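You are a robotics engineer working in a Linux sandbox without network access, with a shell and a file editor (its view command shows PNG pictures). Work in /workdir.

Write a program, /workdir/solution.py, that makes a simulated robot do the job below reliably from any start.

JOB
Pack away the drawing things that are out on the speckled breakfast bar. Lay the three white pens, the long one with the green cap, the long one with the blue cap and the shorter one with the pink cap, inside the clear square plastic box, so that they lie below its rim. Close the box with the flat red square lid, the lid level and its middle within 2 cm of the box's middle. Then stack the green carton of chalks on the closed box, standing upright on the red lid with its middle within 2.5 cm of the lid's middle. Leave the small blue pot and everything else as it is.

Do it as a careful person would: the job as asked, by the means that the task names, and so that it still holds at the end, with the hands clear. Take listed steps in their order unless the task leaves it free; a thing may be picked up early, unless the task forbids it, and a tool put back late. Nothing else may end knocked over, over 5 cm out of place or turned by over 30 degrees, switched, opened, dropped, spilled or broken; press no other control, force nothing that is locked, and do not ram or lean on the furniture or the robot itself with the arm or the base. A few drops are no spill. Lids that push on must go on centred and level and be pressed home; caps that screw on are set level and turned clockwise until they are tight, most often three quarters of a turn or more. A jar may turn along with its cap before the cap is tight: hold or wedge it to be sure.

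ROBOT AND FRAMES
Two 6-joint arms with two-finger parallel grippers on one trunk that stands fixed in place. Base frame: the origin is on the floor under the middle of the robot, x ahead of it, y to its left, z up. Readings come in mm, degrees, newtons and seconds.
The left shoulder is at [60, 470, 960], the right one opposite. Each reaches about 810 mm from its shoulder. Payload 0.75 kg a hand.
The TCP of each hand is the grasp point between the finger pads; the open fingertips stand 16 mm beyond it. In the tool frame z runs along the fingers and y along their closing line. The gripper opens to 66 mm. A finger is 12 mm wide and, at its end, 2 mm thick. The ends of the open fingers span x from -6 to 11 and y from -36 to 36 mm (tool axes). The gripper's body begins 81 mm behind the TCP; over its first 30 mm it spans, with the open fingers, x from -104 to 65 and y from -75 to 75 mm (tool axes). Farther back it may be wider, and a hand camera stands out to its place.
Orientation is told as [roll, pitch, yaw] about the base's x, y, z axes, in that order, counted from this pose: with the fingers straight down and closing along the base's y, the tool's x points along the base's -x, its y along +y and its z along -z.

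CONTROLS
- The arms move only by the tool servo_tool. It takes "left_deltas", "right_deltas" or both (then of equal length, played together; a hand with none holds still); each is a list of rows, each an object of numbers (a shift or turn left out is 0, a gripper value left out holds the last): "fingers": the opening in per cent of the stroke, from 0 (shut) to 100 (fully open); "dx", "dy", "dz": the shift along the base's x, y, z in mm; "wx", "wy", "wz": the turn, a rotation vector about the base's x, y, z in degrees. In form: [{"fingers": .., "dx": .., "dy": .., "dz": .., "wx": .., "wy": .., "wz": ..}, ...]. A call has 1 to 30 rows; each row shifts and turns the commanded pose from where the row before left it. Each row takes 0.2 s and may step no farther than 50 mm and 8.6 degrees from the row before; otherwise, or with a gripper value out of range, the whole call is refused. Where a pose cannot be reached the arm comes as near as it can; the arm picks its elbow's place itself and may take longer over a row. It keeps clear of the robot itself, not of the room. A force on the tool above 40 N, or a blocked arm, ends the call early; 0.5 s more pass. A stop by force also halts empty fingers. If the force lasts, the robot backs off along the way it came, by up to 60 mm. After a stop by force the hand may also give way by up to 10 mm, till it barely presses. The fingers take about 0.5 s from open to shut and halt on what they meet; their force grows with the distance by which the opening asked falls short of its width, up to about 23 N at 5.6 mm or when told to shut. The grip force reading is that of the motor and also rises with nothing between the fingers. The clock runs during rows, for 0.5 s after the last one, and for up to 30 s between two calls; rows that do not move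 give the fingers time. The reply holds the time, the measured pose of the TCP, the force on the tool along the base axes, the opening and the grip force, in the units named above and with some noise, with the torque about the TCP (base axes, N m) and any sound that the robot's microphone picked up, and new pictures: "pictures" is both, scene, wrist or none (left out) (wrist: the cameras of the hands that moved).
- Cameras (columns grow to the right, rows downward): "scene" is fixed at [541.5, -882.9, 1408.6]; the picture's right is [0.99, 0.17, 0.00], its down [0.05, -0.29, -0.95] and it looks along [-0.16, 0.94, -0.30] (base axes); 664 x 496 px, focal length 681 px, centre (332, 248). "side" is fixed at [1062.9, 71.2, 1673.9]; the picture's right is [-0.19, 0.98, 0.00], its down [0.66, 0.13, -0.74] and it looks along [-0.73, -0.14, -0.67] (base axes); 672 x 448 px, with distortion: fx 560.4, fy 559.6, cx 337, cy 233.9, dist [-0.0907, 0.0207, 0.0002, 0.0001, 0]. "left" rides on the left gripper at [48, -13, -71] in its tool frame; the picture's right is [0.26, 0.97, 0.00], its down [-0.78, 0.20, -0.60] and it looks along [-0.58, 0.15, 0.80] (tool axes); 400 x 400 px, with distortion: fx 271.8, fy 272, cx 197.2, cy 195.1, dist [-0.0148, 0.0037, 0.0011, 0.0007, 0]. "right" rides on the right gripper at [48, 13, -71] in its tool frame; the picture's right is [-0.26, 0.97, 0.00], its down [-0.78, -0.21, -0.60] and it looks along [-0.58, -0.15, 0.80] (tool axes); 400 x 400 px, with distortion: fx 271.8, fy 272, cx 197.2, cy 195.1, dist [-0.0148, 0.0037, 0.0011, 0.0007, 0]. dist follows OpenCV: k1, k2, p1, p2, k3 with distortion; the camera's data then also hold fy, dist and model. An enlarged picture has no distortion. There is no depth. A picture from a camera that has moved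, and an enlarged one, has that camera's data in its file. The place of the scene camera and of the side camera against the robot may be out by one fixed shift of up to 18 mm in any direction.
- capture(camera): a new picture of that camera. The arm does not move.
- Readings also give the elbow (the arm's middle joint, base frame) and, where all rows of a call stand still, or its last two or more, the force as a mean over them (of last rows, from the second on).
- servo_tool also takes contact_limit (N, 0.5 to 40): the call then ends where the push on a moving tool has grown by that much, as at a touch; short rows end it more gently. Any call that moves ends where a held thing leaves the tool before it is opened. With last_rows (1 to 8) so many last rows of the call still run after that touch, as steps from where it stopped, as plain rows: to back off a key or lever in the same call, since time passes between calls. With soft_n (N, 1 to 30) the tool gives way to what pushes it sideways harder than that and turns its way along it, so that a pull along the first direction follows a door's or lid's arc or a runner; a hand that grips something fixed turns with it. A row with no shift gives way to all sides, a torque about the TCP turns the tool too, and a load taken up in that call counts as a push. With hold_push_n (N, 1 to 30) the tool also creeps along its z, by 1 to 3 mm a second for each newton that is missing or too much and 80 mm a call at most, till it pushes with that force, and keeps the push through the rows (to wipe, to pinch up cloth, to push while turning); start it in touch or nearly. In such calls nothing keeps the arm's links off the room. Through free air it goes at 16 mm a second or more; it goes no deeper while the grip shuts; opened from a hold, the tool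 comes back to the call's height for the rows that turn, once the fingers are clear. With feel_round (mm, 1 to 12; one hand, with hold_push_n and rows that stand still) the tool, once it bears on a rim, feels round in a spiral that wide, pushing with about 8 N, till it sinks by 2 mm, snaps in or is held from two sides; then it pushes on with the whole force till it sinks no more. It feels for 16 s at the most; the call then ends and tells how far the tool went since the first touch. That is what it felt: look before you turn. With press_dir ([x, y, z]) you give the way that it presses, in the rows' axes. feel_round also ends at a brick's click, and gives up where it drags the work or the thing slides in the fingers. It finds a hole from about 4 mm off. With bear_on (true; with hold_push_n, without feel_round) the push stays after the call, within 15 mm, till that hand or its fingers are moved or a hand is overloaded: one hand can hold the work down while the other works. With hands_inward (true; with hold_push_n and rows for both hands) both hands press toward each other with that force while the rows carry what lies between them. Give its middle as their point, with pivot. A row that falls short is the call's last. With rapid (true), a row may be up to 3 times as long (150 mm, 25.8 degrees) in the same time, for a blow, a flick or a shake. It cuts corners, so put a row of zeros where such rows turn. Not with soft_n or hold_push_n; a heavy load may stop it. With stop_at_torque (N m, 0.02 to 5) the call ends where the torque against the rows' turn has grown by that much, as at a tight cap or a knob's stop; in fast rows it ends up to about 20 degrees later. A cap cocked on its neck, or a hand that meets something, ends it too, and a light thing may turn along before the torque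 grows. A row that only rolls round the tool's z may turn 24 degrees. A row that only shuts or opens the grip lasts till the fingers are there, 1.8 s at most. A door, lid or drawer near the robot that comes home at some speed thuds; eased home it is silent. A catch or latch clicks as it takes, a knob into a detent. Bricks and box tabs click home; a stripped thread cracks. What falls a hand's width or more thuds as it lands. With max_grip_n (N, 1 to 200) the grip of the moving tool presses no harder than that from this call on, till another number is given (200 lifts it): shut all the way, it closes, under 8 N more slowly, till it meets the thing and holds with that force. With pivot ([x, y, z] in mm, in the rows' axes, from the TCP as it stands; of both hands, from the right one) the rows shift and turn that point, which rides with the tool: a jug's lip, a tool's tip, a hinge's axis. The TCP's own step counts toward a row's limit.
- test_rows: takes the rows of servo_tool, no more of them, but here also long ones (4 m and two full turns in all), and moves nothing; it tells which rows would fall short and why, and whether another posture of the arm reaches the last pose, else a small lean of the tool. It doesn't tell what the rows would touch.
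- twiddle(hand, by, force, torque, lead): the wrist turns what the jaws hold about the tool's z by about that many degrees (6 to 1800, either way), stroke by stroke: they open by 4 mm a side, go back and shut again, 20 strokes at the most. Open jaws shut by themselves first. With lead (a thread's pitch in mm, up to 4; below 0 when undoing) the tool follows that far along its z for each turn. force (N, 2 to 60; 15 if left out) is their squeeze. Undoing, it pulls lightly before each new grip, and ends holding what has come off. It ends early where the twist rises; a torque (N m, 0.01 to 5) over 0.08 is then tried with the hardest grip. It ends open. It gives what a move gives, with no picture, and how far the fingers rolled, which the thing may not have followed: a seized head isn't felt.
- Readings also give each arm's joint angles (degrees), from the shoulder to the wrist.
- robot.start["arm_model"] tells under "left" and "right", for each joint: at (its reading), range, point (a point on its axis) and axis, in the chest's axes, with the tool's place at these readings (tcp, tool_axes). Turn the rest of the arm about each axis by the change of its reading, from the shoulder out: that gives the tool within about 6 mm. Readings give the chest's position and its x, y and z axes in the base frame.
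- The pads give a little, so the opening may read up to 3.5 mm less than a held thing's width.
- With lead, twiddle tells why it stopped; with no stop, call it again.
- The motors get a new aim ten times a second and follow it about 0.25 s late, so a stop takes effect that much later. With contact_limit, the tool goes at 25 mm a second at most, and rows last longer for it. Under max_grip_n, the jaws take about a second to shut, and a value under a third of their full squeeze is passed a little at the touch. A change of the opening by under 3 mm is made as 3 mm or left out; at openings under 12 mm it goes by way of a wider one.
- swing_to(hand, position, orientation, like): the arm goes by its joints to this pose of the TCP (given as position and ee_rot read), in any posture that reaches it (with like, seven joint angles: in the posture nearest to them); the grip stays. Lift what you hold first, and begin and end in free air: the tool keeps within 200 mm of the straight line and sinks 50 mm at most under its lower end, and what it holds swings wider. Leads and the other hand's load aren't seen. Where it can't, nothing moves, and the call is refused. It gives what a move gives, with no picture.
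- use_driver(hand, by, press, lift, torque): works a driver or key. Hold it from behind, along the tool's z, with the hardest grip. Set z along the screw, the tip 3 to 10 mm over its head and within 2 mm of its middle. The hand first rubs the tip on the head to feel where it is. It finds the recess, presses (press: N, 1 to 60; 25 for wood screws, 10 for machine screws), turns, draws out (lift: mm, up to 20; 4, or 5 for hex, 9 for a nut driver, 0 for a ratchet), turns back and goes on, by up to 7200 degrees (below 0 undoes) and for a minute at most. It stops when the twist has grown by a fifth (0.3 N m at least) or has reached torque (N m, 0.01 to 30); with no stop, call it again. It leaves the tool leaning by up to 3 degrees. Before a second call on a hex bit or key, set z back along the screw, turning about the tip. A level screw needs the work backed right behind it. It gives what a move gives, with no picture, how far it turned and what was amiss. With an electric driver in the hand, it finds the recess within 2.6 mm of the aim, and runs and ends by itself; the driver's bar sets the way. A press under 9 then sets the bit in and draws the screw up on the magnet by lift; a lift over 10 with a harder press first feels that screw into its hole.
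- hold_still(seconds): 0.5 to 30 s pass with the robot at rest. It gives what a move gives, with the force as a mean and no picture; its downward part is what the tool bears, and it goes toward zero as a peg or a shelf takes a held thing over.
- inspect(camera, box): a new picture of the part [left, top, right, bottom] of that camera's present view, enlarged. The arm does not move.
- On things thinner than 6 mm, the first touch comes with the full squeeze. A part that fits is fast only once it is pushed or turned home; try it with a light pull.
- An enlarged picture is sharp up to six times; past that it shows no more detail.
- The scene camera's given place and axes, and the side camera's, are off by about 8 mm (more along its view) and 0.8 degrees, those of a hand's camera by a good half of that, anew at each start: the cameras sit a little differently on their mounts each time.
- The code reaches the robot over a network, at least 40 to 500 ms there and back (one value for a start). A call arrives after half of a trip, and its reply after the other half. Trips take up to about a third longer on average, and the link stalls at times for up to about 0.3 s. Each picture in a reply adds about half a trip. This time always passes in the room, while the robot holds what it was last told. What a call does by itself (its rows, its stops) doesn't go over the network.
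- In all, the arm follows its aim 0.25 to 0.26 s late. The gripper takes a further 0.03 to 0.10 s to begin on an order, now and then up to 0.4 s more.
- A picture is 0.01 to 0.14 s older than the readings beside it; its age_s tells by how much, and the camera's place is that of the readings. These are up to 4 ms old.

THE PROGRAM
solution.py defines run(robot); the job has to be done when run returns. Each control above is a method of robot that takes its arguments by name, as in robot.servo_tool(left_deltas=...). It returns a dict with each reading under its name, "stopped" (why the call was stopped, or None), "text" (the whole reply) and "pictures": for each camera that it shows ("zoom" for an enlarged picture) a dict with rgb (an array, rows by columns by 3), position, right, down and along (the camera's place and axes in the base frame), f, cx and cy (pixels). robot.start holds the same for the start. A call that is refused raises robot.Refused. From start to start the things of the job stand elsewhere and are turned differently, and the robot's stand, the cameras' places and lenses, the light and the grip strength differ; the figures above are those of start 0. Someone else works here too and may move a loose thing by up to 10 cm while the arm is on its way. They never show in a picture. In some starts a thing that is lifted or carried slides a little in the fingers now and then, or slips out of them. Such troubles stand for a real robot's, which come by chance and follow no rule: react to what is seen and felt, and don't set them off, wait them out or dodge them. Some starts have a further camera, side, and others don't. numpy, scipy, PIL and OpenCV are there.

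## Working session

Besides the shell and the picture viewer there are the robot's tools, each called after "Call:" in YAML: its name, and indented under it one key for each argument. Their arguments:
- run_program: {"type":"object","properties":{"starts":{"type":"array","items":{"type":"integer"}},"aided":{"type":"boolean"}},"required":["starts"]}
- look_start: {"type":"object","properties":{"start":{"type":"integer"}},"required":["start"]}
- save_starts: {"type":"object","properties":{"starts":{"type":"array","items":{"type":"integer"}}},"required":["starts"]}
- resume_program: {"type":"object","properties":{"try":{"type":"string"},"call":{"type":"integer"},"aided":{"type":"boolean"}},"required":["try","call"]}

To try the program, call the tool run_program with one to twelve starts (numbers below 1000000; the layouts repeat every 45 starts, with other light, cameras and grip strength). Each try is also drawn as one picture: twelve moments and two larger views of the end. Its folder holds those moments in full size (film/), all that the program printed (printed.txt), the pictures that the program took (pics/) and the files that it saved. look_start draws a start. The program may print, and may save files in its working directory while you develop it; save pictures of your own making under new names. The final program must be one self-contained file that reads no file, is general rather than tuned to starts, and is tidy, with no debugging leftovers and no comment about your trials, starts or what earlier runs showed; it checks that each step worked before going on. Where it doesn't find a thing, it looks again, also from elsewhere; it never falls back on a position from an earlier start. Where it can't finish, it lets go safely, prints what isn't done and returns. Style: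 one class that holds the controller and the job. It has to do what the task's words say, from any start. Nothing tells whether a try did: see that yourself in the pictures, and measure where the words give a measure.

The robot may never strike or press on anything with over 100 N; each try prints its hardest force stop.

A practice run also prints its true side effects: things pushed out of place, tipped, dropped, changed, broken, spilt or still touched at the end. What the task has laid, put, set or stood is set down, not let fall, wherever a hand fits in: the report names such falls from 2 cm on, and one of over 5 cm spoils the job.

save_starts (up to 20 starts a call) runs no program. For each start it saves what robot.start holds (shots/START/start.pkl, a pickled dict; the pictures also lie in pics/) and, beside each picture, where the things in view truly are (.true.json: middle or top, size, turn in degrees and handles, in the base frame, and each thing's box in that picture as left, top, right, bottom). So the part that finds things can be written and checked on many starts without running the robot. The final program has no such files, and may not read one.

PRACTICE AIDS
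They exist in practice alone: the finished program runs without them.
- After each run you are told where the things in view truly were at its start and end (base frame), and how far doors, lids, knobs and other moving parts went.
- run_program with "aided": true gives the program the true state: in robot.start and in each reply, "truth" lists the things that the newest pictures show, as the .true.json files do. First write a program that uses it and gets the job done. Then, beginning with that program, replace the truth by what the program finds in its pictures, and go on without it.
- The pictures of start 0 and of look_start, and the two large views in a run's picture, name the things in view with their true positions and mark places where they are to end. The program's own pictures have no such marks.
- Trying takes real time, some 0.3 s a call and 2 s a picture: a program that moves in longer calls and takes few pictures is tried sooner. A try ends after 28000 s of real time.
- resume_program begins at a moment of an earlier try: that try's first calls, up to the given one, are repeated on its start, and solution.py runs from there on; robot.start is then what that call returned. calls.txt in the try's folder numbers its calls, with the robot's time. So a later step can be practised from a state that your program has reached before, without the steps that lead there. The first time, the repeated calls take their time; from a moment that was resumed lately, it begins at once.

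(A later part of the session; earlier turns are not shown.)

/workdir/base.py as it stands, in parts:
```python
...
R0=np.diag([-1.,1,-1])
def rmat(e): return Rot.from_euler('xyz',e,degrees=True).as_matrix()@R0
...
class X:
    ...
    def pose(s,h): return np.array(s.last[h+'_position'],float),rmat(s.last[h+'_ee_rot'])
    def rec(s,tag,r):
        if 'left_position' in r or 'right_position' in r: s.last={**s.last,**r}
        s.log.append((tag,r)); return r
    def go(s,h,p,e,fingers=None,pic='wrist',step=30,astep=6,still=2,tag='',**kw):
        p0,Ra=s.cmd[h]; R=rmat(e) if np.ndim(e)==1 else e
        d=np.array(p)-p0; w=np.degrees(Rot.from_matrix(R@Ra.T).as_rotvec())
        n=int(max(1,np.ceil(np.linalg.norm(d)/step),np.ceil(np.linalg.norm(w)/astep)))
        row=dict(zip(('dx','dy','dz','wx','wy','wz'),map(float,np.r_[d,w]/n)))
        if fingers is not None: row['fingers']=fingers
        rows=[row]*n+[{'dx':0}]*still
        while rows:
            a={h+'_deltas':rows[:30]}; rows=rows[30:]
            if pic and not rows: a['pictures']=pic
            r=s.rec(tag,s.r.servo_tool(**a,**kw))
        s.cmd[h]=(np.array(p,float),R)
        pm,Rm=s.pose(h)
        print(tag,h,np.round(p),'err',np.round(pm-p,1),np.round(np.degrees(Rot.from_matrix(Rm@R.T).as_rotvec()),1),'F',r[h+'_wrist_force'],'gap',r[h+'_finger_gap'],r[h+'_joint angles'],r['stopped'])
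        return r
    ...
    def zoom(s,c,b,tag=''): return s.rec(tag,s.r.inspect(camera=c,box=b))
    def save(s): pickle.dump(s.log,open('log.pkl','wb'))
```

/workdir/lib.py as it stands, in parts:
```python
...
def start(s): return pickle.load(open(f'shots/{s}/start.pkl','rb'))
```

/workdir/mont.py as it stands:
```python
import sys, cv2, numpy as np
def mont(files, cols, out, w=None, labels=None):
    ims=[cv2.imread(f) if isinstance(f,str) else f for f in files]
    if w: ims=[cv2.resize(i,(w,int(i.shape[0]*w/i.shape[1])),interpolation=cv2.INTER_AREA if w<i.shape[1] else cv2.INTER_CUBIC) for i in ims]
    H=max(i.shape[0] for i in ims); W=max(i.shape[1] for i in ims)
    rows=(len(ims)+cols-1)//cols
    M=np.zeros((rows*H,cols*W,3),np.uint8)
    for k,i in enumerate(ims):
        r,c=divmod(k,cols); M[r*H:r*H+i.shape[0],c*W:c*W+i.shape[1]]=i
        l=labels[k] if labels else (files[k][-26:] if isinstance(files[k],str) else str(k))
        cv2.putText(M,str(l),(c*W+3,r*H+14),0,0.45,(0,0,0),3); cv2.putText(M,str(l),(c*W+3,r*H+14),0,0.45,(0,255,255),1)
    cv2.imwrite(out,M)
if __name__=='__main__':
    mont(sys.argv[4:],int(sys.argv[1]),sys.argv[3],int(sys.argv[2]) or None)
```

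View /workdir/v/a.png

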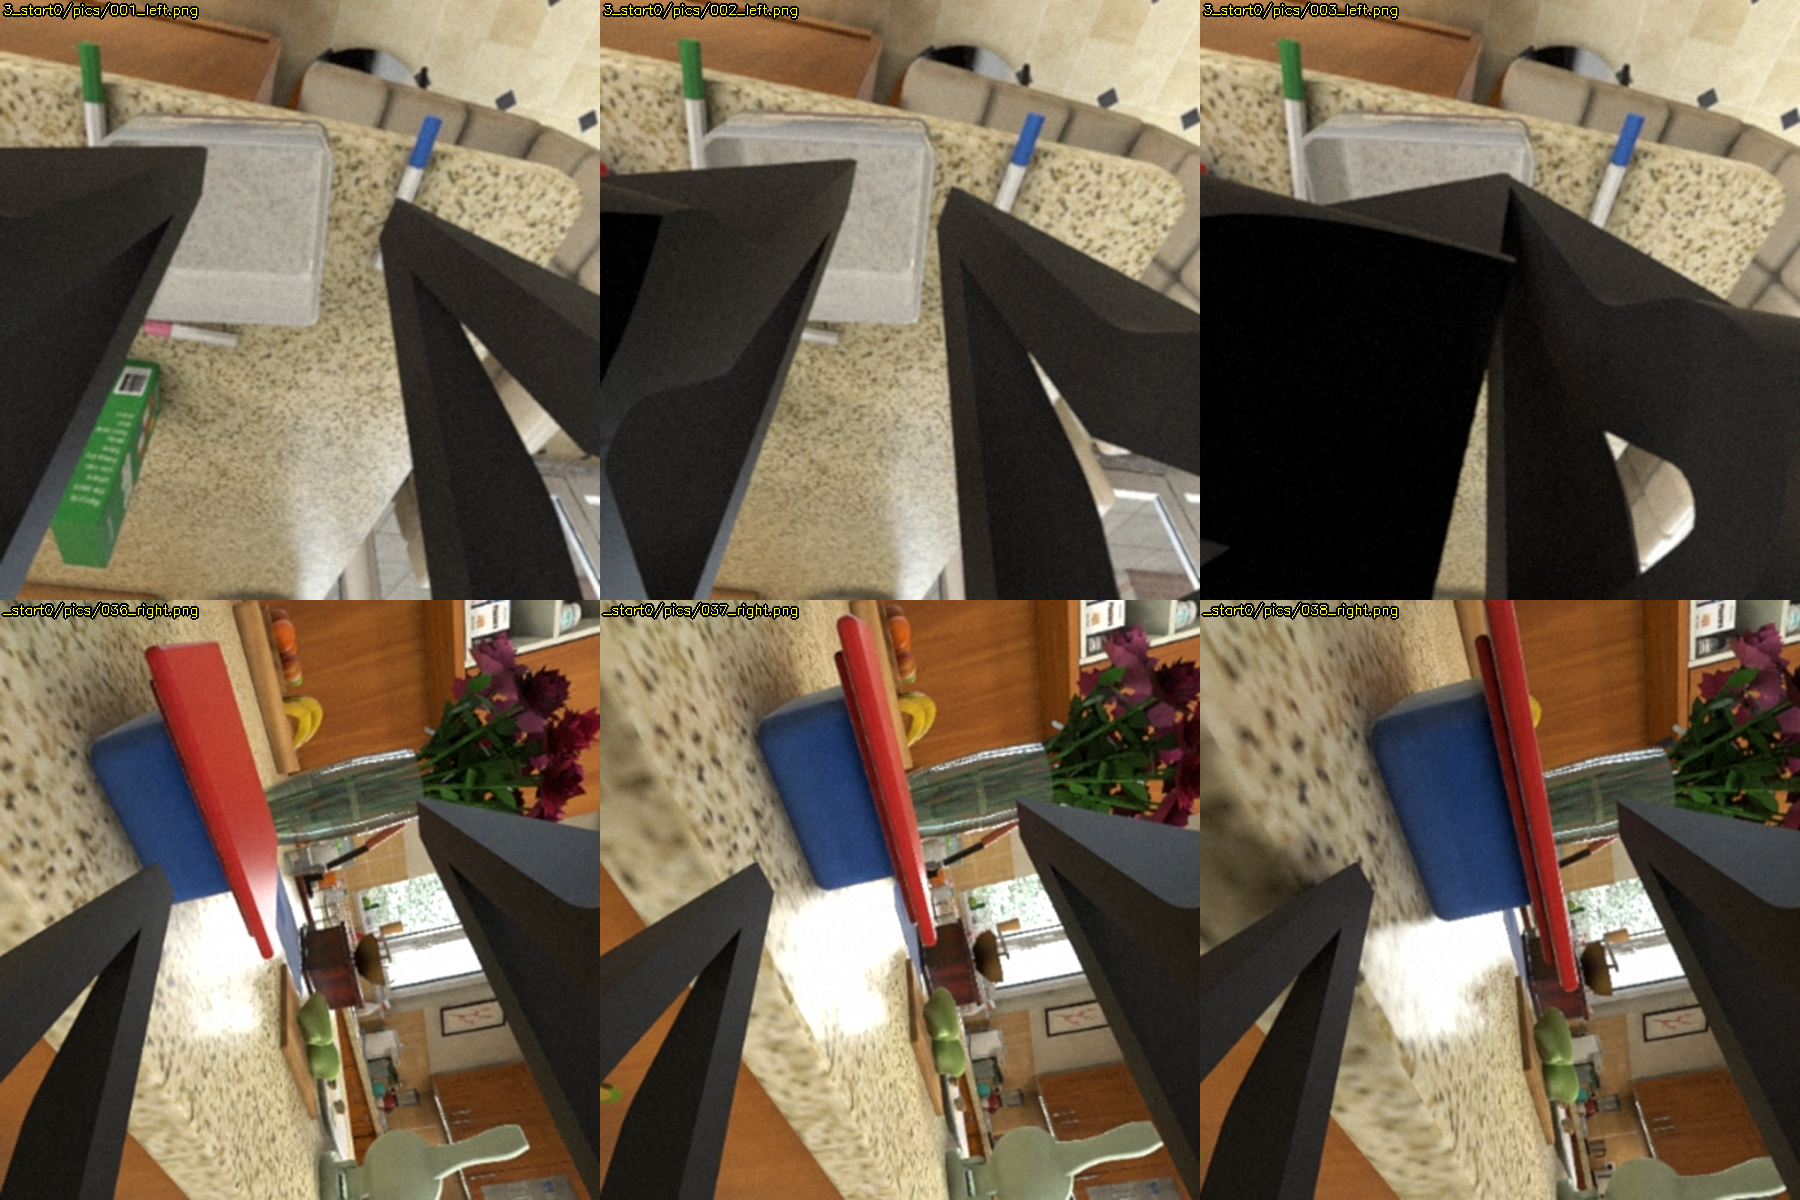

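```bash
cd /workdir; cat > ba.py <<'E'
import numpy as np, cv2, pickle, time
from scipy.spatial.transform import Rotation as Rot
from scipy.optimize import least_squares
from base import *
ZC=910.
class Cam:
    def __init__(s,p):
        s.rgb=p['rgb']; s.p=np.array(p['position'],float)
        s.R=Rot.from_matrix(np.array([p['right'],p['down'],p['along']]).T).as_matrix()
        s.K=np.array([[p['f'],0,p['cx']],[0,p.get('fy',p['f']),p['cy']],[0,0,1.]]); s.d=np.array(p.get('dist',np.zeros(5)),float)
        s.p0,s.R0=s.p.copy(),s.R.copy()
    def proj(s,P):
        c=(np.asarray(P,float)-s.p)@s.R; z=np.maximum(c[...,2],1e-3); x,y=c[...,0]/z,c[...,1]/z
        r2=np.minimum(x*x+y*y,4); k1,k2,p1,p2,_=s.d; g=1+k1*r2+k2*r2*r2
        return np.stack([s.K[0,0]*(x*g+2*p1*x*y+p2*(r2+2*x*x))+s.K[0,2],s.K[1,1]*(y*g+p1*(r2+2*y*y)+2*p2*x*y)+s.K[1,2]],-1)
    def norm(s,uv):
        n=cv2.undistortPoints(np.asarray(uv,float).reshape(-1,1,2),s.K,s.d).reshape(-1,2); return np.c_[n,np.ones(len(n))]
    def hit(s,n,z=ZC):
        d=n@s.R.T; return s.p+d*((z-s.p[2])/d[:,2:3])
X0,Y0,NX,NY=200,-700,700,1300
GX,GY=np.meshgrid(np.arange(NX)+X0,np.arange(NY)+Y0,indexing='ij')
def ortho(c,z=ZC,maxres=2.6):
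    G=np.stack([GX,GY,np.full(GX.shape,z)],-1).astype(np.float32)
    uv=c.proj(G).astype(np.float32); h,w=c.rgb.shape[:2]
    v=G-c.p; dep=v@c.R[:,2]; rng=np.linalg.norm(v,axis=-1)
    res=dep/c.K[0,0]*np.sqrt(dep/(c.p[2]-z)) if False else dep/c.K[0,0]*np.sqrt(np.abs(dep)/(c.p[2]-z))
    m=(uv[...,0]>1)&(uv[...,0]<w-2)&(uv[...,1]>1)&(uv[...,1]<h-2)&(dep>20)&(res<maxres)
    im=cv2.remap(c.rgb,uv[...,0],uv[...,1],cv2.INTER_CUBIC); im[~m]=0
    return im,m
def hp(im,m):
    g=im.astype(np.float32).mean(-1); w=m.astype(np.float32)
    g=cv2.GaussianBlur(g,(0,0),0.9)
    lo=cv2.GaussianBlur(g*w,(0,0),5)/(cv2.GaussianBlur(w,(0,0),5)+1e-3)
    return np.where(m,(g-lo)/(lo+10),0).astype(np.float32)
sift=cv2.SIFT_create(3000,contrastThreshold=0.02,sigma=1.4)
def feats(c):
    im,m=ortho(c); g=hp(im,m); f=im.astype(np.float32); b=cv2.blur(f,(7,7))
    ok=m&(b.mean(-1)>70)&(b[...,0]>b[...,2]*1.03)&(b[...,0]<b[...,1]*1.3)&(b[...,1]<b[...,0]*1.1)
    ok=cv2.erode(ok.astype(np.uint8),np.ones((9,9)))
    k,d=sift.detectAndCompute(np.clip(128+g*400,0,255).astype(np.uint8),ok)
    c.g,c.ok=g,ok
    if d is None: c.xy=np.zeros((0,2)); return
    c.xy=np.array([[q.pt[1]+X0,q.pt[0]+Y0] for q in k]); c.des=d
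    c.n=c.norm(c.proj(np.c_[c.xy,np.full(len(k),ZC)]))
def match(a,b):
    if len(a.xy)<10 or len(b.xy)<10: return None
    D=2*512*512-2*a.des@b.des.T; D[np.linalg.norm(a.xy[:,None]-b.xy[None],axis=-1)>70]=1e9
    j=D.argmin(1); s=np.partition(D,1,axis=1); i=np.where((s[:,0]<0.7*s[:,1])&(s[:,0]<1e8))[0]
    if len(i)<12: return None
    H,k=cv2.findHomography(a.xy[i],b.xy[j[i]],cv2.RANSAC,1.5)
    if H is None or k.sum()<12: return None
    i=i[k[:,0]>0]; return a.n[i],b.n[j[i]]
def load(run):
    out=[]
    for tag,r in pickle.load(open(run+'/log.pkl','rb')):
        for h in('left','right'):
            if h in r.get('pictures',{}) and h+'_position' in r:
                c=Cam(r['pictures'][h]); c.h=h; c.r=r; c.tag=tag; c.q=np.array(r[h+'_joint angles']); out.append(c)
    return out
def adjust(cs,M,sp=8,sa=4):
    def setx(x):
        for k,c in enumerate(cs): c.p=c.p0+x[6*k:6*k+3]; c.R=Rot.from_rotvec(np.radians(x[6*k+3:6*k+6])).as_matrix()@c.R0
    def f(x):
        setx(x); r=[x/np.tile([sp]*3+[sa]*3,len(cs))]
        for i,j,na,nb in M:
            for a,b,u,v in((cs[i],cs[j],na,nb),(cs[j],cs[i],nb,na)):
                q=(a.hit(u)-b.p)@b.R; r.append(((q[:,:2]/q[:,2:]-v[:,:2])*272/0.7).ravel())
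        return np.concatenate(r)
    s=least_squares(f,np.zeros(6*len(cs)),loss='soft_l1',max_nfev=25); setx(s.x); return s
if __name__=='__main__':
    import sys
    cs=load(sys.argv[1]); t=time.time()
    for c in cs: feats(c)
    print(time.time()-t,[len(c.xy) for c in cs])
    M=[]
    for i in range(len(cs)):
        for j in range(i):
            m=match(cs[i],cs[j])
            if m: k=np.random.permutation(len(m[0]))[:30]; M.append((i,j,m[0][k],m[1][k]))
    print(time.time()-t,len(M))
    s=adjust(cs,M); print(time.time()-t,np.median(np.abs(s.fun[6*len(cs):]))*.7)
    np.set_printoptions(precision=1,suppress=True,linewidth=200)
    for k,c in enumerate(cs):
        h=c.h; pt=np.array(c.r[h+'_position']); dR=c.R@c.R0.T; tcp=c.p+dR@(pt-c.p0)
        c.nm=sum(k in m[:2] for m in M)
        print(k,h,c.nm,pt,'dtcp',tcp-pt,'drot',s.x[6*k+3:6*k+6],c.q)
    pickle.dump(cs,open(sys.argv[1]+'/cams.pkl','wb'))
E
python3 ba.py runs/003_start0
```

```text
9.079575777053833 [2075, 2067, 1357, 1068, 326, 1866, 1872, 2023, 1679, 1278, 1643, 1849, 1904, 1647, 1459, 1953, 2044, 1583, 2014, 1854, 1957, 1971, 2385, 1009, 836, 631]
38.48546361923218 241
66.53794741630554 0.19219721084260757
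0 left 21 [ 279.5  217.3 1173.6] dtcp [ 4.5 -4.2 -0.5] drot [-0.8 -0.3 -1.8] [ 49.   -0.2   0.   68.    0.1 112.7  48.9]
1 right 1 [ 300.3 -470.1 1158.6] dtcp [11.3 -2.5  1.1] drot [-4.8 -1.3  2.2] [ -0.1 -19.3   0.   90.7   0.1 108.9   0.1]
2 left 21 [ 280.1  217.4 1173.4] dtcp [ 4.  -3.9 -0.8] drot [-0.9 -0.3 -1.8] [ 48.9  -0.2   0.   68.1   0.1 112.6  48.9]
3 left 22 [ 280.9  216.7 1172.8] dtcp [ 4.  -3.7 -0.6] drot [-0.9 -0.4 -1.8] [ 48.9  -0.2   0.   68.2  -0.1 112.1  48.9]
4 left 20 [ 280.8  216.7 1172.6] dtcp [25.1 -6.   4. ] drot [-0.6  4.2 -1.7] [ 49.   -0.2   0.   68.3  -0.1 112.1  48.9]
5 left 24 [ 322.3  118.8 1172.3] dtcp [ 7.5 -6.3 -3. ] drot [-0.3 -0.5 -1.9] [ 53.3  27.9   0.   26.5  -0.1 125.2  53.2]
6 left 23 [ 321.4  111.  1168.4] dtcp [ 7.9 -5.8 -2.8] drot [-0.4 -0.5 -1.9] [ 54.   29.8   0.   24.   -0.1 125.9  53.9]
7 left 24 [ 322.1  109.1 1165.8] dtcp [ 8.7 -6.6 -2.2] drot [-0.2 -0.4 -1.8] [ 53.9  29.7   0.   24.6   0.4 125.1  53.9]
8 left 24 [ 326.9  207.2 1159.7] dtcp [  4.4 -10.5  -1.2] drot [-1.  -0.3 -1.8] [ 44.    8.3   0.   59.9   1.1 113.6   4.5]
9 left 24 [ 327.   307.1 1164.8] dtcp [ -5.4 -14.2  -0.4] drot [-1.2 -0.3 -1.8] [ 30.8  -3.8   0.   74.2   1.  112.3 -58.8]
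10 left 21 [ 327.7  412.  1168. ] dtcp [-7.1 -9.9  3.5] drot [-1.6 -2.  -1.2] [ -2.2 -13.2   0.   85.7  21.1 109.4 -85.3]
11 left 20 [ 324.1  412.4 1097.3] dtcp [-0.9 -6.1  4. ] drot [-0.2 -2.  -1.2] [  1.6 -25.5   0.  109.8  14.7  83.2 -43.9]
12 left 20 [ 302.8  432.8 1068.3] dtcp [-1.   2.   3.2] drot [ 0.3 -1.  -1.4] [ 10.7 -34.3   0.  121.3  -2.5  73.8  10.5]
13 left 20 [ 300.5  432.8 1010.1] dtcp [-0.9  2.   2. ] drot [ 0.3 -1.  -1.4] [ 10.8 -34.3   0.  132.5  -2.8  62.5  11.2]
14 left 19 [300.7 432.8 984.9] dtcp [-1.2  2.2  1.9] drot [ 0.4 -1.1 -1.3] [ 10.8 -33.8   0.  137.3  -2.9  56.2  11.4]
15 left 20 [ 300.3  432.8 1117.4] dtcp [-1.2  1.2  4. ] drot [ 0.4 -1.  -1.6] [ 11.  -33.7   0.  111.6  -2.7  82.6  10.5]
16 left 20 [ 299.7  315.7 1116.7] dtcp [ 1.8 -1.6  3. ] drot [ 0.3 -0.5 -1.6] [ 41.2 -23.9   0.  105.  -12.1  83.4  40.4]
17 left 20 [ 300.5  312.9 1118.7] dtcp [-3.6  5.6  2.2] drot [ 0.2  0.7 -1.8] [ 46.9 -14.7   0.   96.8 -20.1  97.2  88.6]
18 left 20 [ 302.5  310.6 1119.4] dtcp [ 1.1 -1.3  2.4] drot [ 0.4  0.9 -1.7] [ 51.6 -14.3   0.   98.2 -27.2  97.2  44.9]
19 left 20 [ 304.3  310.8 1117.1] dtcp [ 2.6 -0.8  3.8] drot [ 0.3 -1.8 -1. ] [ 27.8 -29.3   0.  111.    8.2  72.   30.5]
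20 left 19 [ 320.9  312.9 1167. ] dtcp [ 0.7 -0.8  7.4] drot [ 1.6 -0.4 -1.4] [ 49.  -28.2   0.  105.1 -29.1  75.6  48.6]
21 left 20 [ 203.9  326.  1188.2] dtcp [-1.5 -4.9  4.5] drot [ 0.4 -0.2 -2. ] [ 62.5 -31.6   0.   96.1 -18.5 105.7  55.4]
22 right 9 [ 279.2 -201.  1157.7] dtcp [6.  1.6 0.8] drot [-2.7 -3.9  2.2] [ 51.    1.    0.   69.9  -0.3 109.4  50.7]
23 right 8 [290.9 -49.5 995.9] dtcp [-14.   19.8  12.7] drot [-0.6 -3.2  5.8] [ 85.8  28.5   0.  102.6  87.7 -86.3  40.9]
24 right 13 [290.6 -50.8 961.6] dtcp [-14.   20.6  11.4] drot [-0.6 -3.   6. ] [ 85.8  32.8   0.  103.3  87.5 -86.7  45.8]
25 right 9 [328.8 -53.3 944.5] dtcp [-13.4  23.2  10.9] drot [-0.9 -2.9  6.1] [ 80.6  35.6   0.  102.6  83.3 -83.6  47.5]
```

```bash
cd /workdir; cat > kin.py <<'E'
import numpy as np
from scipy.spatial.transform import Rotation as Rot
def rx(a): c,s=np.cos(np.radians(a)),np.sin(np.radians(a)); return np.array([[1,0,0],[0,c,-s],[0,s,c]])
def ry(a): c,s=np.cos(np.radians(a)),np.sin(np.radians(a)); return np.array([[c,0,s],[0,1,0],[-s,0,c]])
def rz(a): c,s=np.cos(np.radians(a)),np.sin(np.radians(a)); return np.array([[c,-s,0],[s,c,0],[0,0,1]])
RT=np.array([[0,0,1],[0,1,0],[-1,0,0.]])
SG={'left':-1,'right':1}
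def six(q): return np.delete(np.array(q,float),2)
def chain(h,q):
    g=SG[h]; S=np.array([60,-470.*g,959.8]); A=rz(g*q[0]); B=A@ry(q[1]); E=S+B@[59.55,0,300]
    C=B@ry(q[2]-90); W=E+C@[300,0,0]; D=C@rx(g*q[3]); F=D@ry(q[4]); G=F@rx(g*q[5]); p=W+G@[199.7,0,0]
    return p,G@RT,np.array([S,S,E,W,W,W]),np.array([g*A[:,2],B[:,1],C[:,1],g*D[:,0],F[:,1],g*G[:,0]])
def fk(h,q): return chain(h,q)[:2]
def ik(h,p,R):
    g=SG[h]; S=np.array([60,-470.*g,959.8]); W=p-199.7*R[:,2]-S; az=np.degrees(np.arctan2(W[1],W[0])); r=np.hypot(*W[:2]); d=np.linalg.norm(W); L=np.hypot(59.55,300)
    if d>604 or d<80: return []
    el=np.degrees(np.arctan2(W[2],r)); a=np.degrees(np.arccos((L*L+d*d-9e4)/(2*L*d))); b=np.degrees(np.arccos((9e4+d*d-L*L)/(600*d)))
    q1=78.773-el-a; q2=90-q1-(el-b); M=(rz(az)@ry(q1+q2-90)).T@R@RT.T; out=[]
    for s in(1,-1):
        q4=s*np.degrees(np.arccos(np.clip(M[0,0],-1,1))); q3=np.degrees(np.arctan2(s*M[1,0],-s*M[2,0])); q5=np.degrees(np.arctan2(s*M[0,1],s*M[0,2]))
        q=np.array([g*az,q1,q2,g*q3,q4,g*q5])
        if np.all(q>[-175,-104,2,-175,-105,-175]) and np.all(q<[175,70,178,175,126,175]): out.append(q)
    return out
def grav(h,q):
    p,R,P,A=chain(h,q); E,W=P[2],P[3]
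    pts=[((P[0]+E)/2+0.2*(E-P[0]),0.8,2),((E+W)/2,0.75,3),(W+R[:,2]*80-R[:,0]*10,0.75,6)]
    t=np.zeros(6)
    for c,m,n in pts: t[:n]+=np.einsum('ij,ij->i',np.cross(c-P[:n],[0,0,-9.81e-3*m]),A[:n])
    return t
E
cat > fit.py <<'E'
import sys,pickle
from ba import *
from kin import *
np.set_printoptions(precision=2,suppress=True,linewidth=200)
def fit(cs,h,terms,show=False):
    cs=[c for c in cs if c.h==h and c.nm>3 and c.r[h+'_finger_gap']>15]
    for c in cs:
        c.q6=six(c.q); c.t=grav(h,c.q6); pf,Rf=fk(h,c.q6); c.cp=Rf.T@(c.p0-pf); c.cR=Rf.T@c.R0
    def f(x):
        r=[]
        for c in cs:
            dq=x[:6].copy()
            if 'sag' in terms: dq+=x[18:24]*c.t
            if 'gain' in terms: dq+=x[24:30]*np.radians(c.q6)
            if 'play' in terms: dq+=x[30:36]*np.tanh(c.t/0.03)
            if 'sin' in terms: dq+=x[36:42]*np.sin(np.radians(c.q6))+x[42:48]*np.cos(np.radians(c.q6))
            p,R=fk(h,c.q6+dq); pc=p+R@(c.cp+x[6:9]); Rc=R@Rot.from_rotvec(np.radians(x[9:12])).as_matrix()@c.cR
            G=Rot.from_rotvec(np.radians(x[15:18])).as_matrix(); S=np.array([60,-470*SG[h],960]); pc=S+G@(pc-S)*(1+x[48]/100)+x[12:15]; Rc=G@Rc
            r.append(np.r_[pc-c.p,np.degrees(Rot.from_matrix(Rc@c.R.T).as_rotvec())*4])
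        return np.r_[np.ravel(r),x*0.1]
    s=least_squares(f,np.zeros(49),loss='soft_l1'); r=s.fun[:6*len(cs)].reshape(-1,6); r[:,3:]/=4
    print(h,terms,len(cs),'rms',np.sqrt((r**2).mean(0)))
    if show:
        print(s.x[:48].reshape(-1,6),s.x[48])
        if show>1:
            for c,e in zip(cs,r): print(c.q6,e,c.t)
if __name__=='__main__':
    cs=pickle.load(open(sys.argv[1]+'/cams.pkl','rb'))
    c=cs[-1]; print(fk(c.h,six(c.q))[0],c.r[c.h+'_position'],ik(c.h,*fk(c.h,six(c.q))),c.q)
    for h in sys.argv[2:]:
        for t in([],['sag'],['gain'],['play'],['sag','play'],['sag','gain'],['sag','gain','play']): fit(cs,h,t,show=(t==['sag','play'])*2)
E
python3 fit.py runs/003_start0 left
```

```text
[328.79 -53.19 944.26] [328.8, -53.3, 944.5] [array([  80.6,   35.6,  102.6,  -96.7,   83.6, -132.5]), array([ 80.6,  35.6, 102.6,  83.3, -83.6,  47.5])] [ 80.6  35.6   0.  102.6  83.3 -83.6  47.5]
left [] 20 rms [0.39 0.87 0.76 0.19 0.07 0.07]
left ['sag'] 20 rms [0.39 0.55 0.46 0.13 0.11 0.06]
left ['gain'] 20 rms [0.4  0.52 0.44 0.13 0.1  0.05]
left ['play'] 20 rms [0.38 0.86 0.76 0.19 0.08 0.06]
left ['sag', 'play'] 20 rms [0.4  0.54 0.46 0.13 0.1  0.05]
[[ -0.91   0.07   0.09   0.63  -0.98  -1.81]
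 [-10.29   3.94   5.89  -0.14  -0.28   1.63]
 [-18.87  -5.88   2.26  -0.3   -0.39   0.91]
 [ -0.     0.1    0.04   0.59   0.36   0.09]
 [ -0.    -0.     0.     0.    -0.    -0.  ]
 [  0.     0.07   0.09  -0.08  -0.08  -0.12]
 [  0.     0.     0.     0.     0.     0.  ]
 [  0.     0.     0.     0.     0.     0.  ]] 1.671825161951384
[ 49.   -0.2  68.    0.1 112.7  48.9] [-0.86 -0.36 -0.33  0.16 -0.13 -0.04] [ 0.    4.29  3.11  0.05  0.04 -0.  ]
[ 48.9  -0.2  68.1   0.1 112.6  48.9] [-0.24 -0.83  0.01  0.22 -0.04  0.02] [ 0.    4.29  3.11  0.05  0.04 -0.  ]
[ 48.9  -0.2  68.2  -0.1 112.1  48.9] [-0.1  -0.97 -0.18  0.22 -0.03  0.  ] [ 0.    4.3   3.12  0.05  0.05 -0.  ]
[ 53.3  27.9  26.5  -0.1 125.2  53.2] [ 1.    0.92  0.86 -0.09  0.22 -0.09] [0.   6.64 2.74 0.05 0.05 0.  ]
[ 54.   29.8  24.   -0.1 125.9  53.9] [ 0.76  0.09  0.4  -0.01  0.18 -0.06] [0.   6.78 2.72 0.05 0.05 0.  ]
[ 53.9  29.7  24.6   0.4 125.1  53.9] [-0.04  0.99 -0.3  -0.17  0.09 -0.1 ] [0.   6.79 2.74 0.05 0.05 0.  ]
[ 44.    8.3  59.9   1.1 113.6   4.5] [ 0.07  0.06 -0.66  0.02 -0.02 -0.01] [ 0.    5.19  3.13 -0.    0.05  0.  ]
[ 30.8  -3.8  74.2   1.  112.3 -58.8] [ 0.13  0.85 -0.39 -0.16 -0.03 -0.04] [ 0.    3.93  3.13 -0.07  0.01  0.  ]
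[ -2.2 -13.2  85.7  21.1 109.4 -85.3] [-0.08 -0.6   1.34  0.31  0.08  0.03] [ 0.    2.91  3.12 -0.26 -0.    0.  ]
[  1.6 -25.5 109.8  14.7  83.2 -43.9] [ 0.2   0.4  -0.27 -0.09  0.08  0.07] [ 0.    1.95  3.47 -0.2   0.18  0.  ]
[ 10.7 -34.3 121.3  -2.5  73.8  10.5] [ 0.17 -0.04 -0.24  0.02  0.    0.  ] [0.   1.15 3.57 0.04 0.26 0.  ]
[ 10.8 -34.3 132.5  -2.8  62.5  11.2] [-0.2  -0.27  0.07  0.04  0.    0.05] [0.   1.12 3.54 0.04 0.26 0.  ]
[ 10.8 -33.8 137.3  -2.9  56.2  11.4] [ 0.02 -0.36 -0.01 -0.02  0.03  0.03] [0.   1.12 3.49 0.04 0.27 0.  ]
[ 11.  -33.7 111.6  -2.7  82.6  10.5] [ 0.38  0.79 -0.11 -0.07 -0.    0.04] [0.   1.14 3.5  0.04 0.26 0.  ]
[ 41.2 -23.9 105.  -12.1  83.4  40.4] [-0.36  0.12  0.19  0.01 -0.05 -0.02] [0.   2.12 3.48 0.17 0.21 0.  ]
[ 46.9 -14.7  96.8 -20.1  97.2  88.6] [ 0.03 -0.07 -0.34  0.01 -0.09 -0.04] [0.   2.91 3.28 0.27 0.01 0.  ]
[ 51.6 -14.3  98.2 -27.2  97.2  44.9] [ 0.27 -0.29 -0.07  0.01 -0.09 -0.06] [ 0.    2.99  3.32  0.31  0.04 -0.02]
[ 27.8 -29.3 111.    8.2  72.   30.5] [-0.32  0.07  0.19 -0.02  0.09 -0.07] [ 0.    1.68  3.59 -0.04  0.32  0.03]
[ 49.  -28.2 105.1 -29.1  75.6  48.6] [-0.11 -0.33  0.6  -0.17 -0.01  0.03] [0.   1.71 3.52 0.31 0.29 0.  ]
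[ 62.5 -31.6  96.1 -18.5 105.7  55.4] [-0.45  0.2  -0.15  0.01 -0.26  0.01] [ 0.    0.96  3.11  0.22  0.15 -0.  ]
left ['sag', 'gain'] 20 rms [0.42 0.49 0.42 0.13 0.1  0.05]
left ['sag', 'gain', 'play'] 20 rms [0.42 0.49 0.42 0.13 0.1  0.04]
```

```bash
cd /workdir; python3 -c "
import pickle
L=pickle.load(open('runs/003_start0/log.pkl','rb'))
r=L[6][1]; print([l for l in r['text'].split('\n') if not l.startswith(('left_','right_','chest'))]); print([k for k in r if not k.startswith(('left_','right_'))])
"
cat > base2.py <<'E'
class Y(X):
    def q(s,h): return six(s.last[h+'_joint angles'])
    def play(s,h,poses,fingers=None,pic=None,still=1,tag='',**kw):
        rows=[]
        for (a,A),(b,B) in zip(poses,poses[1:]):
            rows.append(dict(zip(('dx','dy','dz','wx','wy','wz'),map(float,np.r_[b-a,np.degrees(Rot.from_matrix(B@A.T).as_rotvec())]))))
        rows+=[{'dx':0} for _ in range(still)]
        if fingers is not None: rows[0]['fingers']=fingers
        while rows:
            a={h+'_deltas':rows[:30]}; rows=rows[30:]
            if pic and not rows: a['pictures']=pic
            r=s.rec(tag,s.r.servo_tool(**a,**kw))
            ex=[l for l in r['text'].split('\n') if not l.startswith(('left','right','chest','time'))]
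            if ex: print('   !!',ex)
        return r
    def rep(s,h,p,R,tag):
        pm,Rm=s.pose(h); r=s.last
        print(tag,h,np.round(p),'err',np.round(pm-p,1),np.round(np.degrees(Rot.from_matrix(Rm@R.T).as_rotvec()),1),'F',r[h+'_wrist_force'],'gap',r[h+'_finger_gap'],r[h+'_grasp_force'])
    def jgo(s,h,p,R,pic='wrist',tag='',**kw):
        R=rmat(R) if np.ndim(R)==1 else R; p=np.array(p,float)
        qs=[q for q in ik(h,p,R) if q[4]>8]
        if not qs: print('no ik',h,p); return
        q0=s.q(h); n=2
        while True:
            P=[fk(h,q0+(qs[0]-q0)*t) for t in np.linspace(0,1,n)]
            if all(np.linalg.norm(a[0]-b[0])<35 and Rot.from_matrix(a[1]@b[1].T).magnitude()<0.12 for a,b in zip(P,P[1:])): break
            n+=1
        r=s.play(h,P,pic=pic,tag=tag,**kw); s.rep(h,p,R,tag); return r
    def lin(s,h,p,R,step=20,pic=None,tag='',**kw):
        R=rmat(R) if np.ndim(R)==1 else R; p=np.array(p,float); a,A=s.pose(h); w=Rot.from_matrix(R@A.T).as_rotvec()
        n=int(max(1,np.ceil(np.linalg.norm(p-a)/step),np.ceil(np.linalg.norm(w)/0.1)))
        r=s.play(h,[(a+(p-a)*t,Rot.from_rotvec(w*t).as_matrix()@A) for t in np.linspace(0,1,n+1)],pic=pic,tag=tag,**kw); s.rep(h,p,R,tag); return r
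    def zoomat(s,c,P,half,tag=''):
        k=s.r.start['pictures'][c]; v=np.array(P)-k['position']; z=v@k['along']; u=k['cx']+k['f']*(v@k['right'])/z; w=k['cy']+k['f']*(v@k['down'])/z; d=half*k['f']/z
        H,W=k['rgb'].shape[:2]
        return s.zoom(c,[int(max(0,u-d)),int(max(0,w-d)),int(min(W,u+d)),int(min(H,w+d))],tag)
def axes(z,y):
    z=np.array(z,float); z/=np.linalg.norm(z); y=np.array(y,float); y-=z*(y@z); y/=np.linalg.norm(y); return np.array([np.cross(y,z),y,z]).T
E
cat base.py kin.py base2.py > solution.py; cat >> solution.py <<'E'
def run(robot):
    x=Y(robot)
    try:
        C=robot.start['pictures']['scene']['position']
        h='left'; p=np.array([400,150,1100.]); v=p+[0,0,70]-C; v/=np.linalg.norm(v)
        z=np.array([0,0,-1.])+v*v[2]
        for y in (v,np.cross(v,[0,0,1.])*np.sign(np.cross(v,[0,0,1.])[0])*-1,):
            for sg in (1,-1):
                R=axes(z,sg*y)
                if [q for q in ik(h,p,R) if q[4]>8]: break
            for f in (100,30):
                x.jgo(h,p,R,fingers=f,still=4,tag='shape')
                x.zoomat('scene',p+[0,0,70],135,'shape')
        x.jgo(h,[400,200,1120],[0,-20,0],fingers=100,still=4,tag='open')
        for f in (80,60,40,20,100):
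            x.play(h,[],pic='wrist',still=5,fingers=f,tag='open')
        x.zoom('left',[60,40,360,340])
        for p,e in (([380,250,1100],[0,0,60]),([380,250,1100],[0,0,-100]),([350,100,1120],[-30,0,-45]),([450,150,1150],[0,-40,0]),([330,300,1050],[20,20,0]),([330,100,1080],[0,10,-150]),([420,300,1000],[0,0,-30]),([330,200,1150],[-35,0,90])):
            x.jgo(h,p,e,tag='cal')
        x.jgo(h,[330,300,1120],[0,0,0],tag='cal')
        p=np.array([330,300,1000.])
        for k in range(5): x.lin(h,p,[0,0,0],tag='settle')
        for d in ([3,0,0],[0,3,0],[0,0,-3],[0,0,6]):
            p=p+d
            for k in range(3): x.lin(h,p,[0,0,0],tag='settle')
        x.jgo(h,[330,300,1120],[0,0,0],tag='cal')
        x.jgo(h,[200,300,1120],axes([1,-.3,0],[0,0,-1]),tag='cal')
        x.jgo(h,[230,200,1000],axes([1,-.3,0],[0,0,-1]),tag='cal')
        x.jgo(h,[250,150,980],axes([1,-.5,0],[0,0,-1]),tag='cal')
        x.zoom('left',[100,50,300,250])
        x.jgo(h,[250,300,1150],[0,-20,0],tag='cal')
        h='right'
        for p,e in (([300,-250,1150],[0,0,0]),([350,-100,1120],[0,0,40]),([350,-100,1120],[30,0,90]),([400,-150,1100],[0,-30,0]),([380,-200,1080],[0,0,-50]),([330,-100,1080],[0,10,150]),([330,0,1100],[35,0,0]),([330,-200,1050],[0,20,20]),([280,-200,1120],[0,-20,0])):
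            x.jgo(h,p,e,tag='cal')
        x.jgo(h,[230,-130,1080],axes([1,.3,0],[0,0,1]),tag='cal')
        x.jgo(h,[260,-120,1000],axes([1,.3,0],[0,0,1]),tag='cal')
        x.jgo(h,[280,-100,945],axes([1,.3,0],[0,0,1]),tag='cal')
        x.zoom('right',[120,20,320,220]); x.zoom('right',[160,140,300,280])
        x.jgo(h,[260,-120,1000],axes([1,.3,0],[0,0,1]),tag='cal')
        x.jgo(h,[260,-120,1000],axes([1,.3,0],[0,0,-1]),tag='cal')
        x.zoomat('scene',[386,158,945],110); x.zoomat('scene',[400,-100,966],110); x.zoomat('side',[386,158,945],110)
    finally: x.save()
E
```

```text
['time: 10.9', 'left hand out of reach, approached as far as the arm can: row 1 (row 1: joint 5 at its end (1 is at the shoulder); short by 18.0 mm and 0.0 degrees)', "left joints allow a turn about the tool's z of: [220.0, -120.0]"]
['stopped', 'text', 'time', 'left hand out of reach, approached as far as the arm can', "left joints allow a turn about the tool's z of", 'chest position', 'chest axes', 'truth', 'pictures']
```

Call:
run_program:
  starts: [1]

```text
start 1: the program ran to its end; ended at 184 s after 70 calls; force stops 0; side effects: none; picture: runs/004_start1/film.png
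truly, at the start (base frame, mm): green felt pen middle [312.0, 20.0, 916.0], turned 90.0 degrees; food box middle [386.0, 158.0, 945.0], turned -11.0 degrees; blue felt pen middle [312.0, 270.0, 916.0], turned 90.0 degrees; pink marker pen middle [500.0, 102.0, 917.0], turned 0.0 degrees; food box lid middle [400.0, -100.0, 966.0], turned 0.0 degrees; chalks box middle [582.0, 112.0, 1000.0], turned 0.0 degrees; dumpling press lever middle [380.0, -589.0, 1023.0], turned to 105.0 degrees (shut 0.0, open 105.0); lettuce heart middle [514.0, -524.0, 942.0], turned 0.0 degrees; lettuce heart middle [521.0, -466.0, 940.0], turned 3.0 degrees; dumpling press middle [380.0, -692.0, 935.0], turned 0.0 degrees; salad board middle [515.0, -490.0, 915.0], turned 0.0 degrees; filled dumpling wrapper middle [550.0, -655.0, 931.0], turned 0.0 degrees; blue-sprig dumpling plate middle [550.0, -690.0, 919.0], turned 86.0 degrees; snack pot middle [400.0, -100.0, 935.0], turned 0.0 degrees; filled dumpling wrapper middle [550.0, -725.0, 931.0], turned 0.0 degrees
truly, at the end (base frame, mm): green felt pen middle [312.0, 20.0, 916.0], turned 90.0 degrees; food box middle [387.0, 158.0, 945.0], turned -11.0 degrees; blue felt pen middle [312.0, 270.0, 916.0], turned 90.0 degrees; pink marker pen middle [500.0, 102.0, 917.0], turned 0.0 degrees; food box lid middle [400.0, -100.0, 966.0], turned 0.0 degrees; chalks box middle [582.0, 112.0, 1000.0], turned 0.0 degrees; snack pot middle [400.0, -100.0, 935.0], turned 0.0 degrees; lettuce heart middle [521.0, -466.0, 940.0], turned 3.0 degrees
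truly, parts that move: dumpling press lever turns from 0 (shut) to 105 (open) degrees: 105 at the start, 105 to 105 on the way, 105 at the end; near bar stool seat turns from -180 (shut) to 180 (open) degrees: -0 at the start, -0 to -0 on the way, -0 at the end
0.4 -0. ] F [13.0, -6.4, 4.0] gap 65.5 0.1
settle left [333. 303. 997.] err [-1.  -0.4 -0.1] [0.1 0.4 0.1] F [11.7, -7.6, 3.0] gap 65.5 0.0
settle left [333. 303. 997.] err [-0.5 -0.9 -0.4] [-0.1 -0.   0.1] F [10.0, -7.1, 1.6] gap 65.5 0.0
settle left [333. 303. 997.] err [-0.2 -0.2 -0.6] [-0.1 -0.   0.2] F [8.4, -7.1, 1.7] gap 65.5 0.0
settle left [ 333.  303. 1003.] err [-0.3  1.7 -3.3] [ 0.3 -0.2 -0.1] F [1.6, -2.0, -9.0] gap 65.5 0.0
settle left [ 333.  303. 1003.] err [0.5 0.5 1.2] [ 0.1 -0.2 -0.2] F [1.1, -0.2, -8.3] gap 65.5 0.1
settle left [ 333.  303. 1003.] err [-0.1 -0.8  1.8] [-0.3  0.  -0.1] F [0.0, -0.6, -6.7] gap 65.5 0.0
cal left [ 330.  300. 1120.] err [ 3.  -0.7  1.3] [-0.4 -0.2 -0.2] F [-3.4, 3.0, -8.6] gap 65.5 0.0
cal left [ 200.  300. 1120.] err [-2.1  0.1  7.5] [ 0.2 -0.5  1.9] F [-5.7, -9.6, 2.0] gap 65.5 0.1
cal left [ 230.  200. 1000.] err [0.2 3.9 1.9] [-0.2  0.1 -0.3] F [-2.2, 8.7, 4.4] gap 65.5 0.1
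cal left [250. 150. 980.] err [ 0.4 -0.5 -0.3] [ 0.2 -0.1  0.3] F [-2.8, 9.5, 4.8] gap 65.5 0.0
cal left [ 250.  300. 1150.] err [ 1.7 -5.4 -7.4] [0.9 1.4 0.3] F [4.6, -1.8, -6.7] gap 65.5 0.0
cal right [ 300. -250. 1150.] err [-3.3 -1.5 -0.5] [-0.5 -0.2 -0.1] F [-9.2, -9.4, -9.8] gap 66.1 0.1
cal right [ 350. -100. 1120.] err [ 2.5  1.3 -0.1] [ 0.2  0.3 -0.4] F [-15.6, -20.8, -16.8] gap 66.1 0.0
no ik right [ 350. -100. 1120.]
cal right [ 400. -150. 1100.] err [  2.    4.3 -14. ] [-1.9  0.8  0.6] F [11.8, 16.2, 6.2] gap 66.1 0.1
cal right [ 380. -200. 1080.] err [-3.5 -3.3 14.9] [-0.8 -1.8 -0.6] F [-12.4, -11.4, -10.7] gap 66.1 0.0
cal right [ 330. -100. 1080.] err [ 0.9 -1.4 -1.2] [-1.1  0.8 -0.6] F [-10.7, -17.3, -10.1] gap 66.1 0.0
cal right [ 330.    0. 1100.] err [  3.2   6.5 -19.1] [-3.2  1.6  0.4] F [15.0, 20.6, 8.0] gap 66.1 0.0
cal right [ 330. -200. 1050.] err [1.5 0.3 8.2] [ 1.4  0.8 -0.6] F [15.0, 14.5, 3.4] gap 66.1 0.1
cal right [ 280. -200. 1120.] err [-2.4 -1.3  6. ] [-1.1 -0.5  0.8] F [6.4, 12.3, 8.8] gap 66.1 0.0
cal right [ 230. -130. 1080.] err [-1.  -4.9  9.2] [ 1.5 -0.7 -2. ] F [-0.2, 1.3, 4.8] gap 66.1 0.2
cal right [ 260. -120. 1000.] err [-1.2  1.3  2.3] [-0.2 -0.5  0.1] F [-0.9, 1.4, 5.9] gap 66.1 0.0
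cal right [ 280. -100.  945.] err [-4.2 -2.6  3.4] [-0.9 -0.5  0.2] F [-11.9, -20.1, 18.5] gap 63.7 0.1
cal right [ 260. -120. 1000.] err [  5.    4.3 -15.3] [-0.5  0.7 -0.2] F [0.9, 12.4, -10.1] gap 66.1 0.0
cal right [ 260. -120. 1000.] err [ 0.2 -1.   1. ] [-0.8  1.  -0.5] F [-0.4, 13.1, -8.9] gap 66.1 0.1
```

```bash
cd /workdir; cut -c1-200 runs/004_start1/printed.txt | head -36;  P=runs/004_start1/pics; ls $P/*zoom.png; python3 mont.py 2 800 v/a.png $(ls $P/*zoom.png | head -4);  python3 mont.py 3 640 v/b.png $(ls $P/*zoom.png | tail -7|head -6)
```

```text
shape left [ 400.  150. 1100.] err [-1.8 -0.2  0.1] [1.1 1.1 0.1] F [3.3, -3.8, 6.9] gap 66.1 0.1
shape left [ 400.  150. 1100.] err [  2.6  -2.9 -13.1] [ 1.1  1.6 -0.1] F [19.4, -21.0, 12.4] gap 19.2 0.1
shape left [ 400.  150. 1100.] err [-1.2  3.9 -3.5] [  -5.1   29.5 -155.9] F [11.4, -11.8, 10.9] gap 66.1 0.1
shape left [ 400.  150. 1100.] err [-1.1  2.6  0.1] [  1.5  10.  -55.3] F [0.5, -0.1, 0.9] gap 19.9 0.1
open left [ 400.  200. 1120.] err [ 0.8 -3.2 -8.6] [0.3 2.1 0.1] F [12.7, -15.3, 9.1] gap 66.1 0.1
cal left [ 380.  250. 1100.] err [-1.   0.9  3.8] [ 1.8 -0.8 -0.1] F [-4.9, 2.3, -10.2] gap 65.5 0.0
cal left [ 380.  250. 1100.] err [0.2 3.9 6.8] [0.9 2.  1.1] F [-12.8, 9.1, -8.8] gap 65.5 0.1
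cal left [ 350.  100. 1120.] err [ 2.8  1.4 -1.3] [ 0.7 -0.4  0.1] F [-16.7, 15.3, -12.9] gap 65.5 0.0
cal left [ 450.  150. 1150.] err [  2.2  -6.4 -15.7] [ 1.9  1.5 -0.4] F [13.1, -16.3, 6.5] gap 65.5 0.0
cal left [ 330.  300. 1050.] err [ 0.   0.  10.5] [ 0.  -1.3  0.8] F [14.3, -11.8, 2.8] gap 65.5 0.2
cal left [ 330.  100. 1080.] err [-3.7  5.5  6.7] [1.  2.3 0.5] F [-10.5, 17.8, -10.8] gap 65.5 0.1
cal left [ 420.  300. 1000.] err [  0.   -2.6 -10.1] [ 1.9  1.9 -0.8] F [16.6, -8.7, 2.6] gap 65.5 0.0
cal left [ 330.  200. 1150.] err [ 3.  -4.  -1.2] [3.7 1.4 1.8] F [2.2, -1.7, -8.3] gap 65.5 0.1
cal left [ 330.  300. 1120.] err [-1.   3.3  8.1] [-0.3  2.7  1.4] F [-1.0, -0.7, -4.9] gap 65.5 0.0
settle left [ 330.  300. 1000.] err [-1.9  1.4  2.9] [-0.1 -0.   0.2] F [9.4, -6.0, 4.8] gap 65.5 0.0
settle left [ 330.  300. 1000.] err [-0.6  0.6  2.9] [-0.4 -0.4  0.1] F [4.1, -2.1, 5.5] gap 65.5 0.1
settle left [ 330.  300. 1000.] err [-0.3  1.   2.7] [-0.2 -0.5 -0.2] F [-3.0, 3.4, 0.9] gap 65.5 0.0
settle left [ 330.  300. 1000.] err [-0.1  0.7  0.8] [-0.  -0.2 -0.2] F [-4.4, 3.0, 1.0] gap 65.5 0.1
settle left [ 330.  300. 1000.] err [-0.5 -0.4 -0.5] [-0.1  0.1  0.1] F [-4.9, 3.4, 2.1] gap 65.5 0.1
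settle left [ 333.  300. 1000.] err [-1.6 -0.4 -2. ] [ 0.3  0.2 -0. ] F [-10.5, 6.2, -3.8] gap 65.5 0.1
settle left [ 333.  300. 1000.] err [ 0.3 -0.2 -1.2] [0.2 0.  0. ] F [-10.2, 6.1, -6.1] gap 65.5 0.0
settle left [ 333.  300. 1000.] err [ 0.7 -0.1 -0.7] [-0.2  0.2  0. ] F [-6.0, 2.4, -3.7] gap 65.5 0.0
settle left [ 333.  303. 1000.] err [ 1.4 -1.1 -0.6] [-0.1  0.3  0.1] F [-2.0, 0.4, -2.9] gap 65.5 0.0
settle left [ 333.  303. 1000.] err [ 1.6 -0.6 -0.6] [0.  0.3 0. ] F [7.9, -5.1, 3.6] gap 65.5 0.0
settle left [ 333.  303. 1000.] err [-0.1  1.1 -3.2] [ 0.7  0.4 -0. ] F [13.0, -6.4, 4.0] gap 65.5 0.1
settle left [333. 303. 997.] err [-1.  -0.4 -0.1] [0.1 0.4 0.1] F [11.7, -7.6, 3.0] gap 65.5 0.0
settle left [333. 303. 997.] err [-0.5 -0.9 -0.4] [-0.1 -0.   0.1] F [10.0, -7.1, 1.6] gap 65.5 0.0
settle left [333. 303. 997.] err [-0.2 -0.2 -0.6] [-0.1 -0.   0.2] F [8.4, -7.1, 1.7] gap 65.5 0.0
settle left [ 333.  303. 1003.] err [-0.3  1.7 -3.3] [ 0.3 -0.2 -0.1] F [1.6, -2.0, -9.0] gap 65.5 0.0
settle left [ 333.  303. 1003.] err [0.5 0.5 1.2] [ 0.1 -0.2 -0.2] F [1.1, -0.2, -8.3] gap 65.5 0.1
settle left [ 333.  303. 1003.] err [-0.1 -0.8  1.8] [-0.3  0.  -0.1] F [0.0, -0.6, -6.7] gap 65.5 0.0
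cal left [ 330.  300. 1120.] err [ 3.  -0.7  1.3] [-0.4 -0.2 -0.2] F [-3.4, 3.0, -8.6] gap 65.5 0.0
cal left [ 200.  300. 1120.] err [-2.1  0.1  7.5] [ 0.2 -0.5  1.9] F [-5.7, -9.6, 2.0] gap 65.5 0.1
cal left [ 230.  200. 1000.] err [0.2 3.9 1.9] [-0.2  0.1 -0.3] F [-2.2, 8.7, 4.4] gap 65.5 0.1
cal left [250. 150. 980.] err [ 0.4 -0.5 -0.3] [ 0.2 -0.1  0.3] F [-2.8, 9.5, 4.8] gap 65.5 0.0
cal left [ 250.  300. 1150.] err [ 1.7 -5.4 -7.4] [0.9 1.4 0.3] F [4.6, -1.8, -6.7] gap 65.5 0.0
runs/004_start1/pics/003_zoom.png
runs/004_start1/pics/005_zoom.png
runs/004_start1/pics/009_zoom.png
runs/004_start1/pics/012_zoom.png
runs/004_start1/pics/021_zoom.png
runs/004_start1/pics/065_zoom.png
runs/004_start1/pics/086_zoom.png
runs/004_start1/pics/087_zoom.png
runs/004_start1/pics/091_zoom.png
runs/004_start1/pics/092_zoom.png
runs/004_start1/pics/093_zoom.png
```

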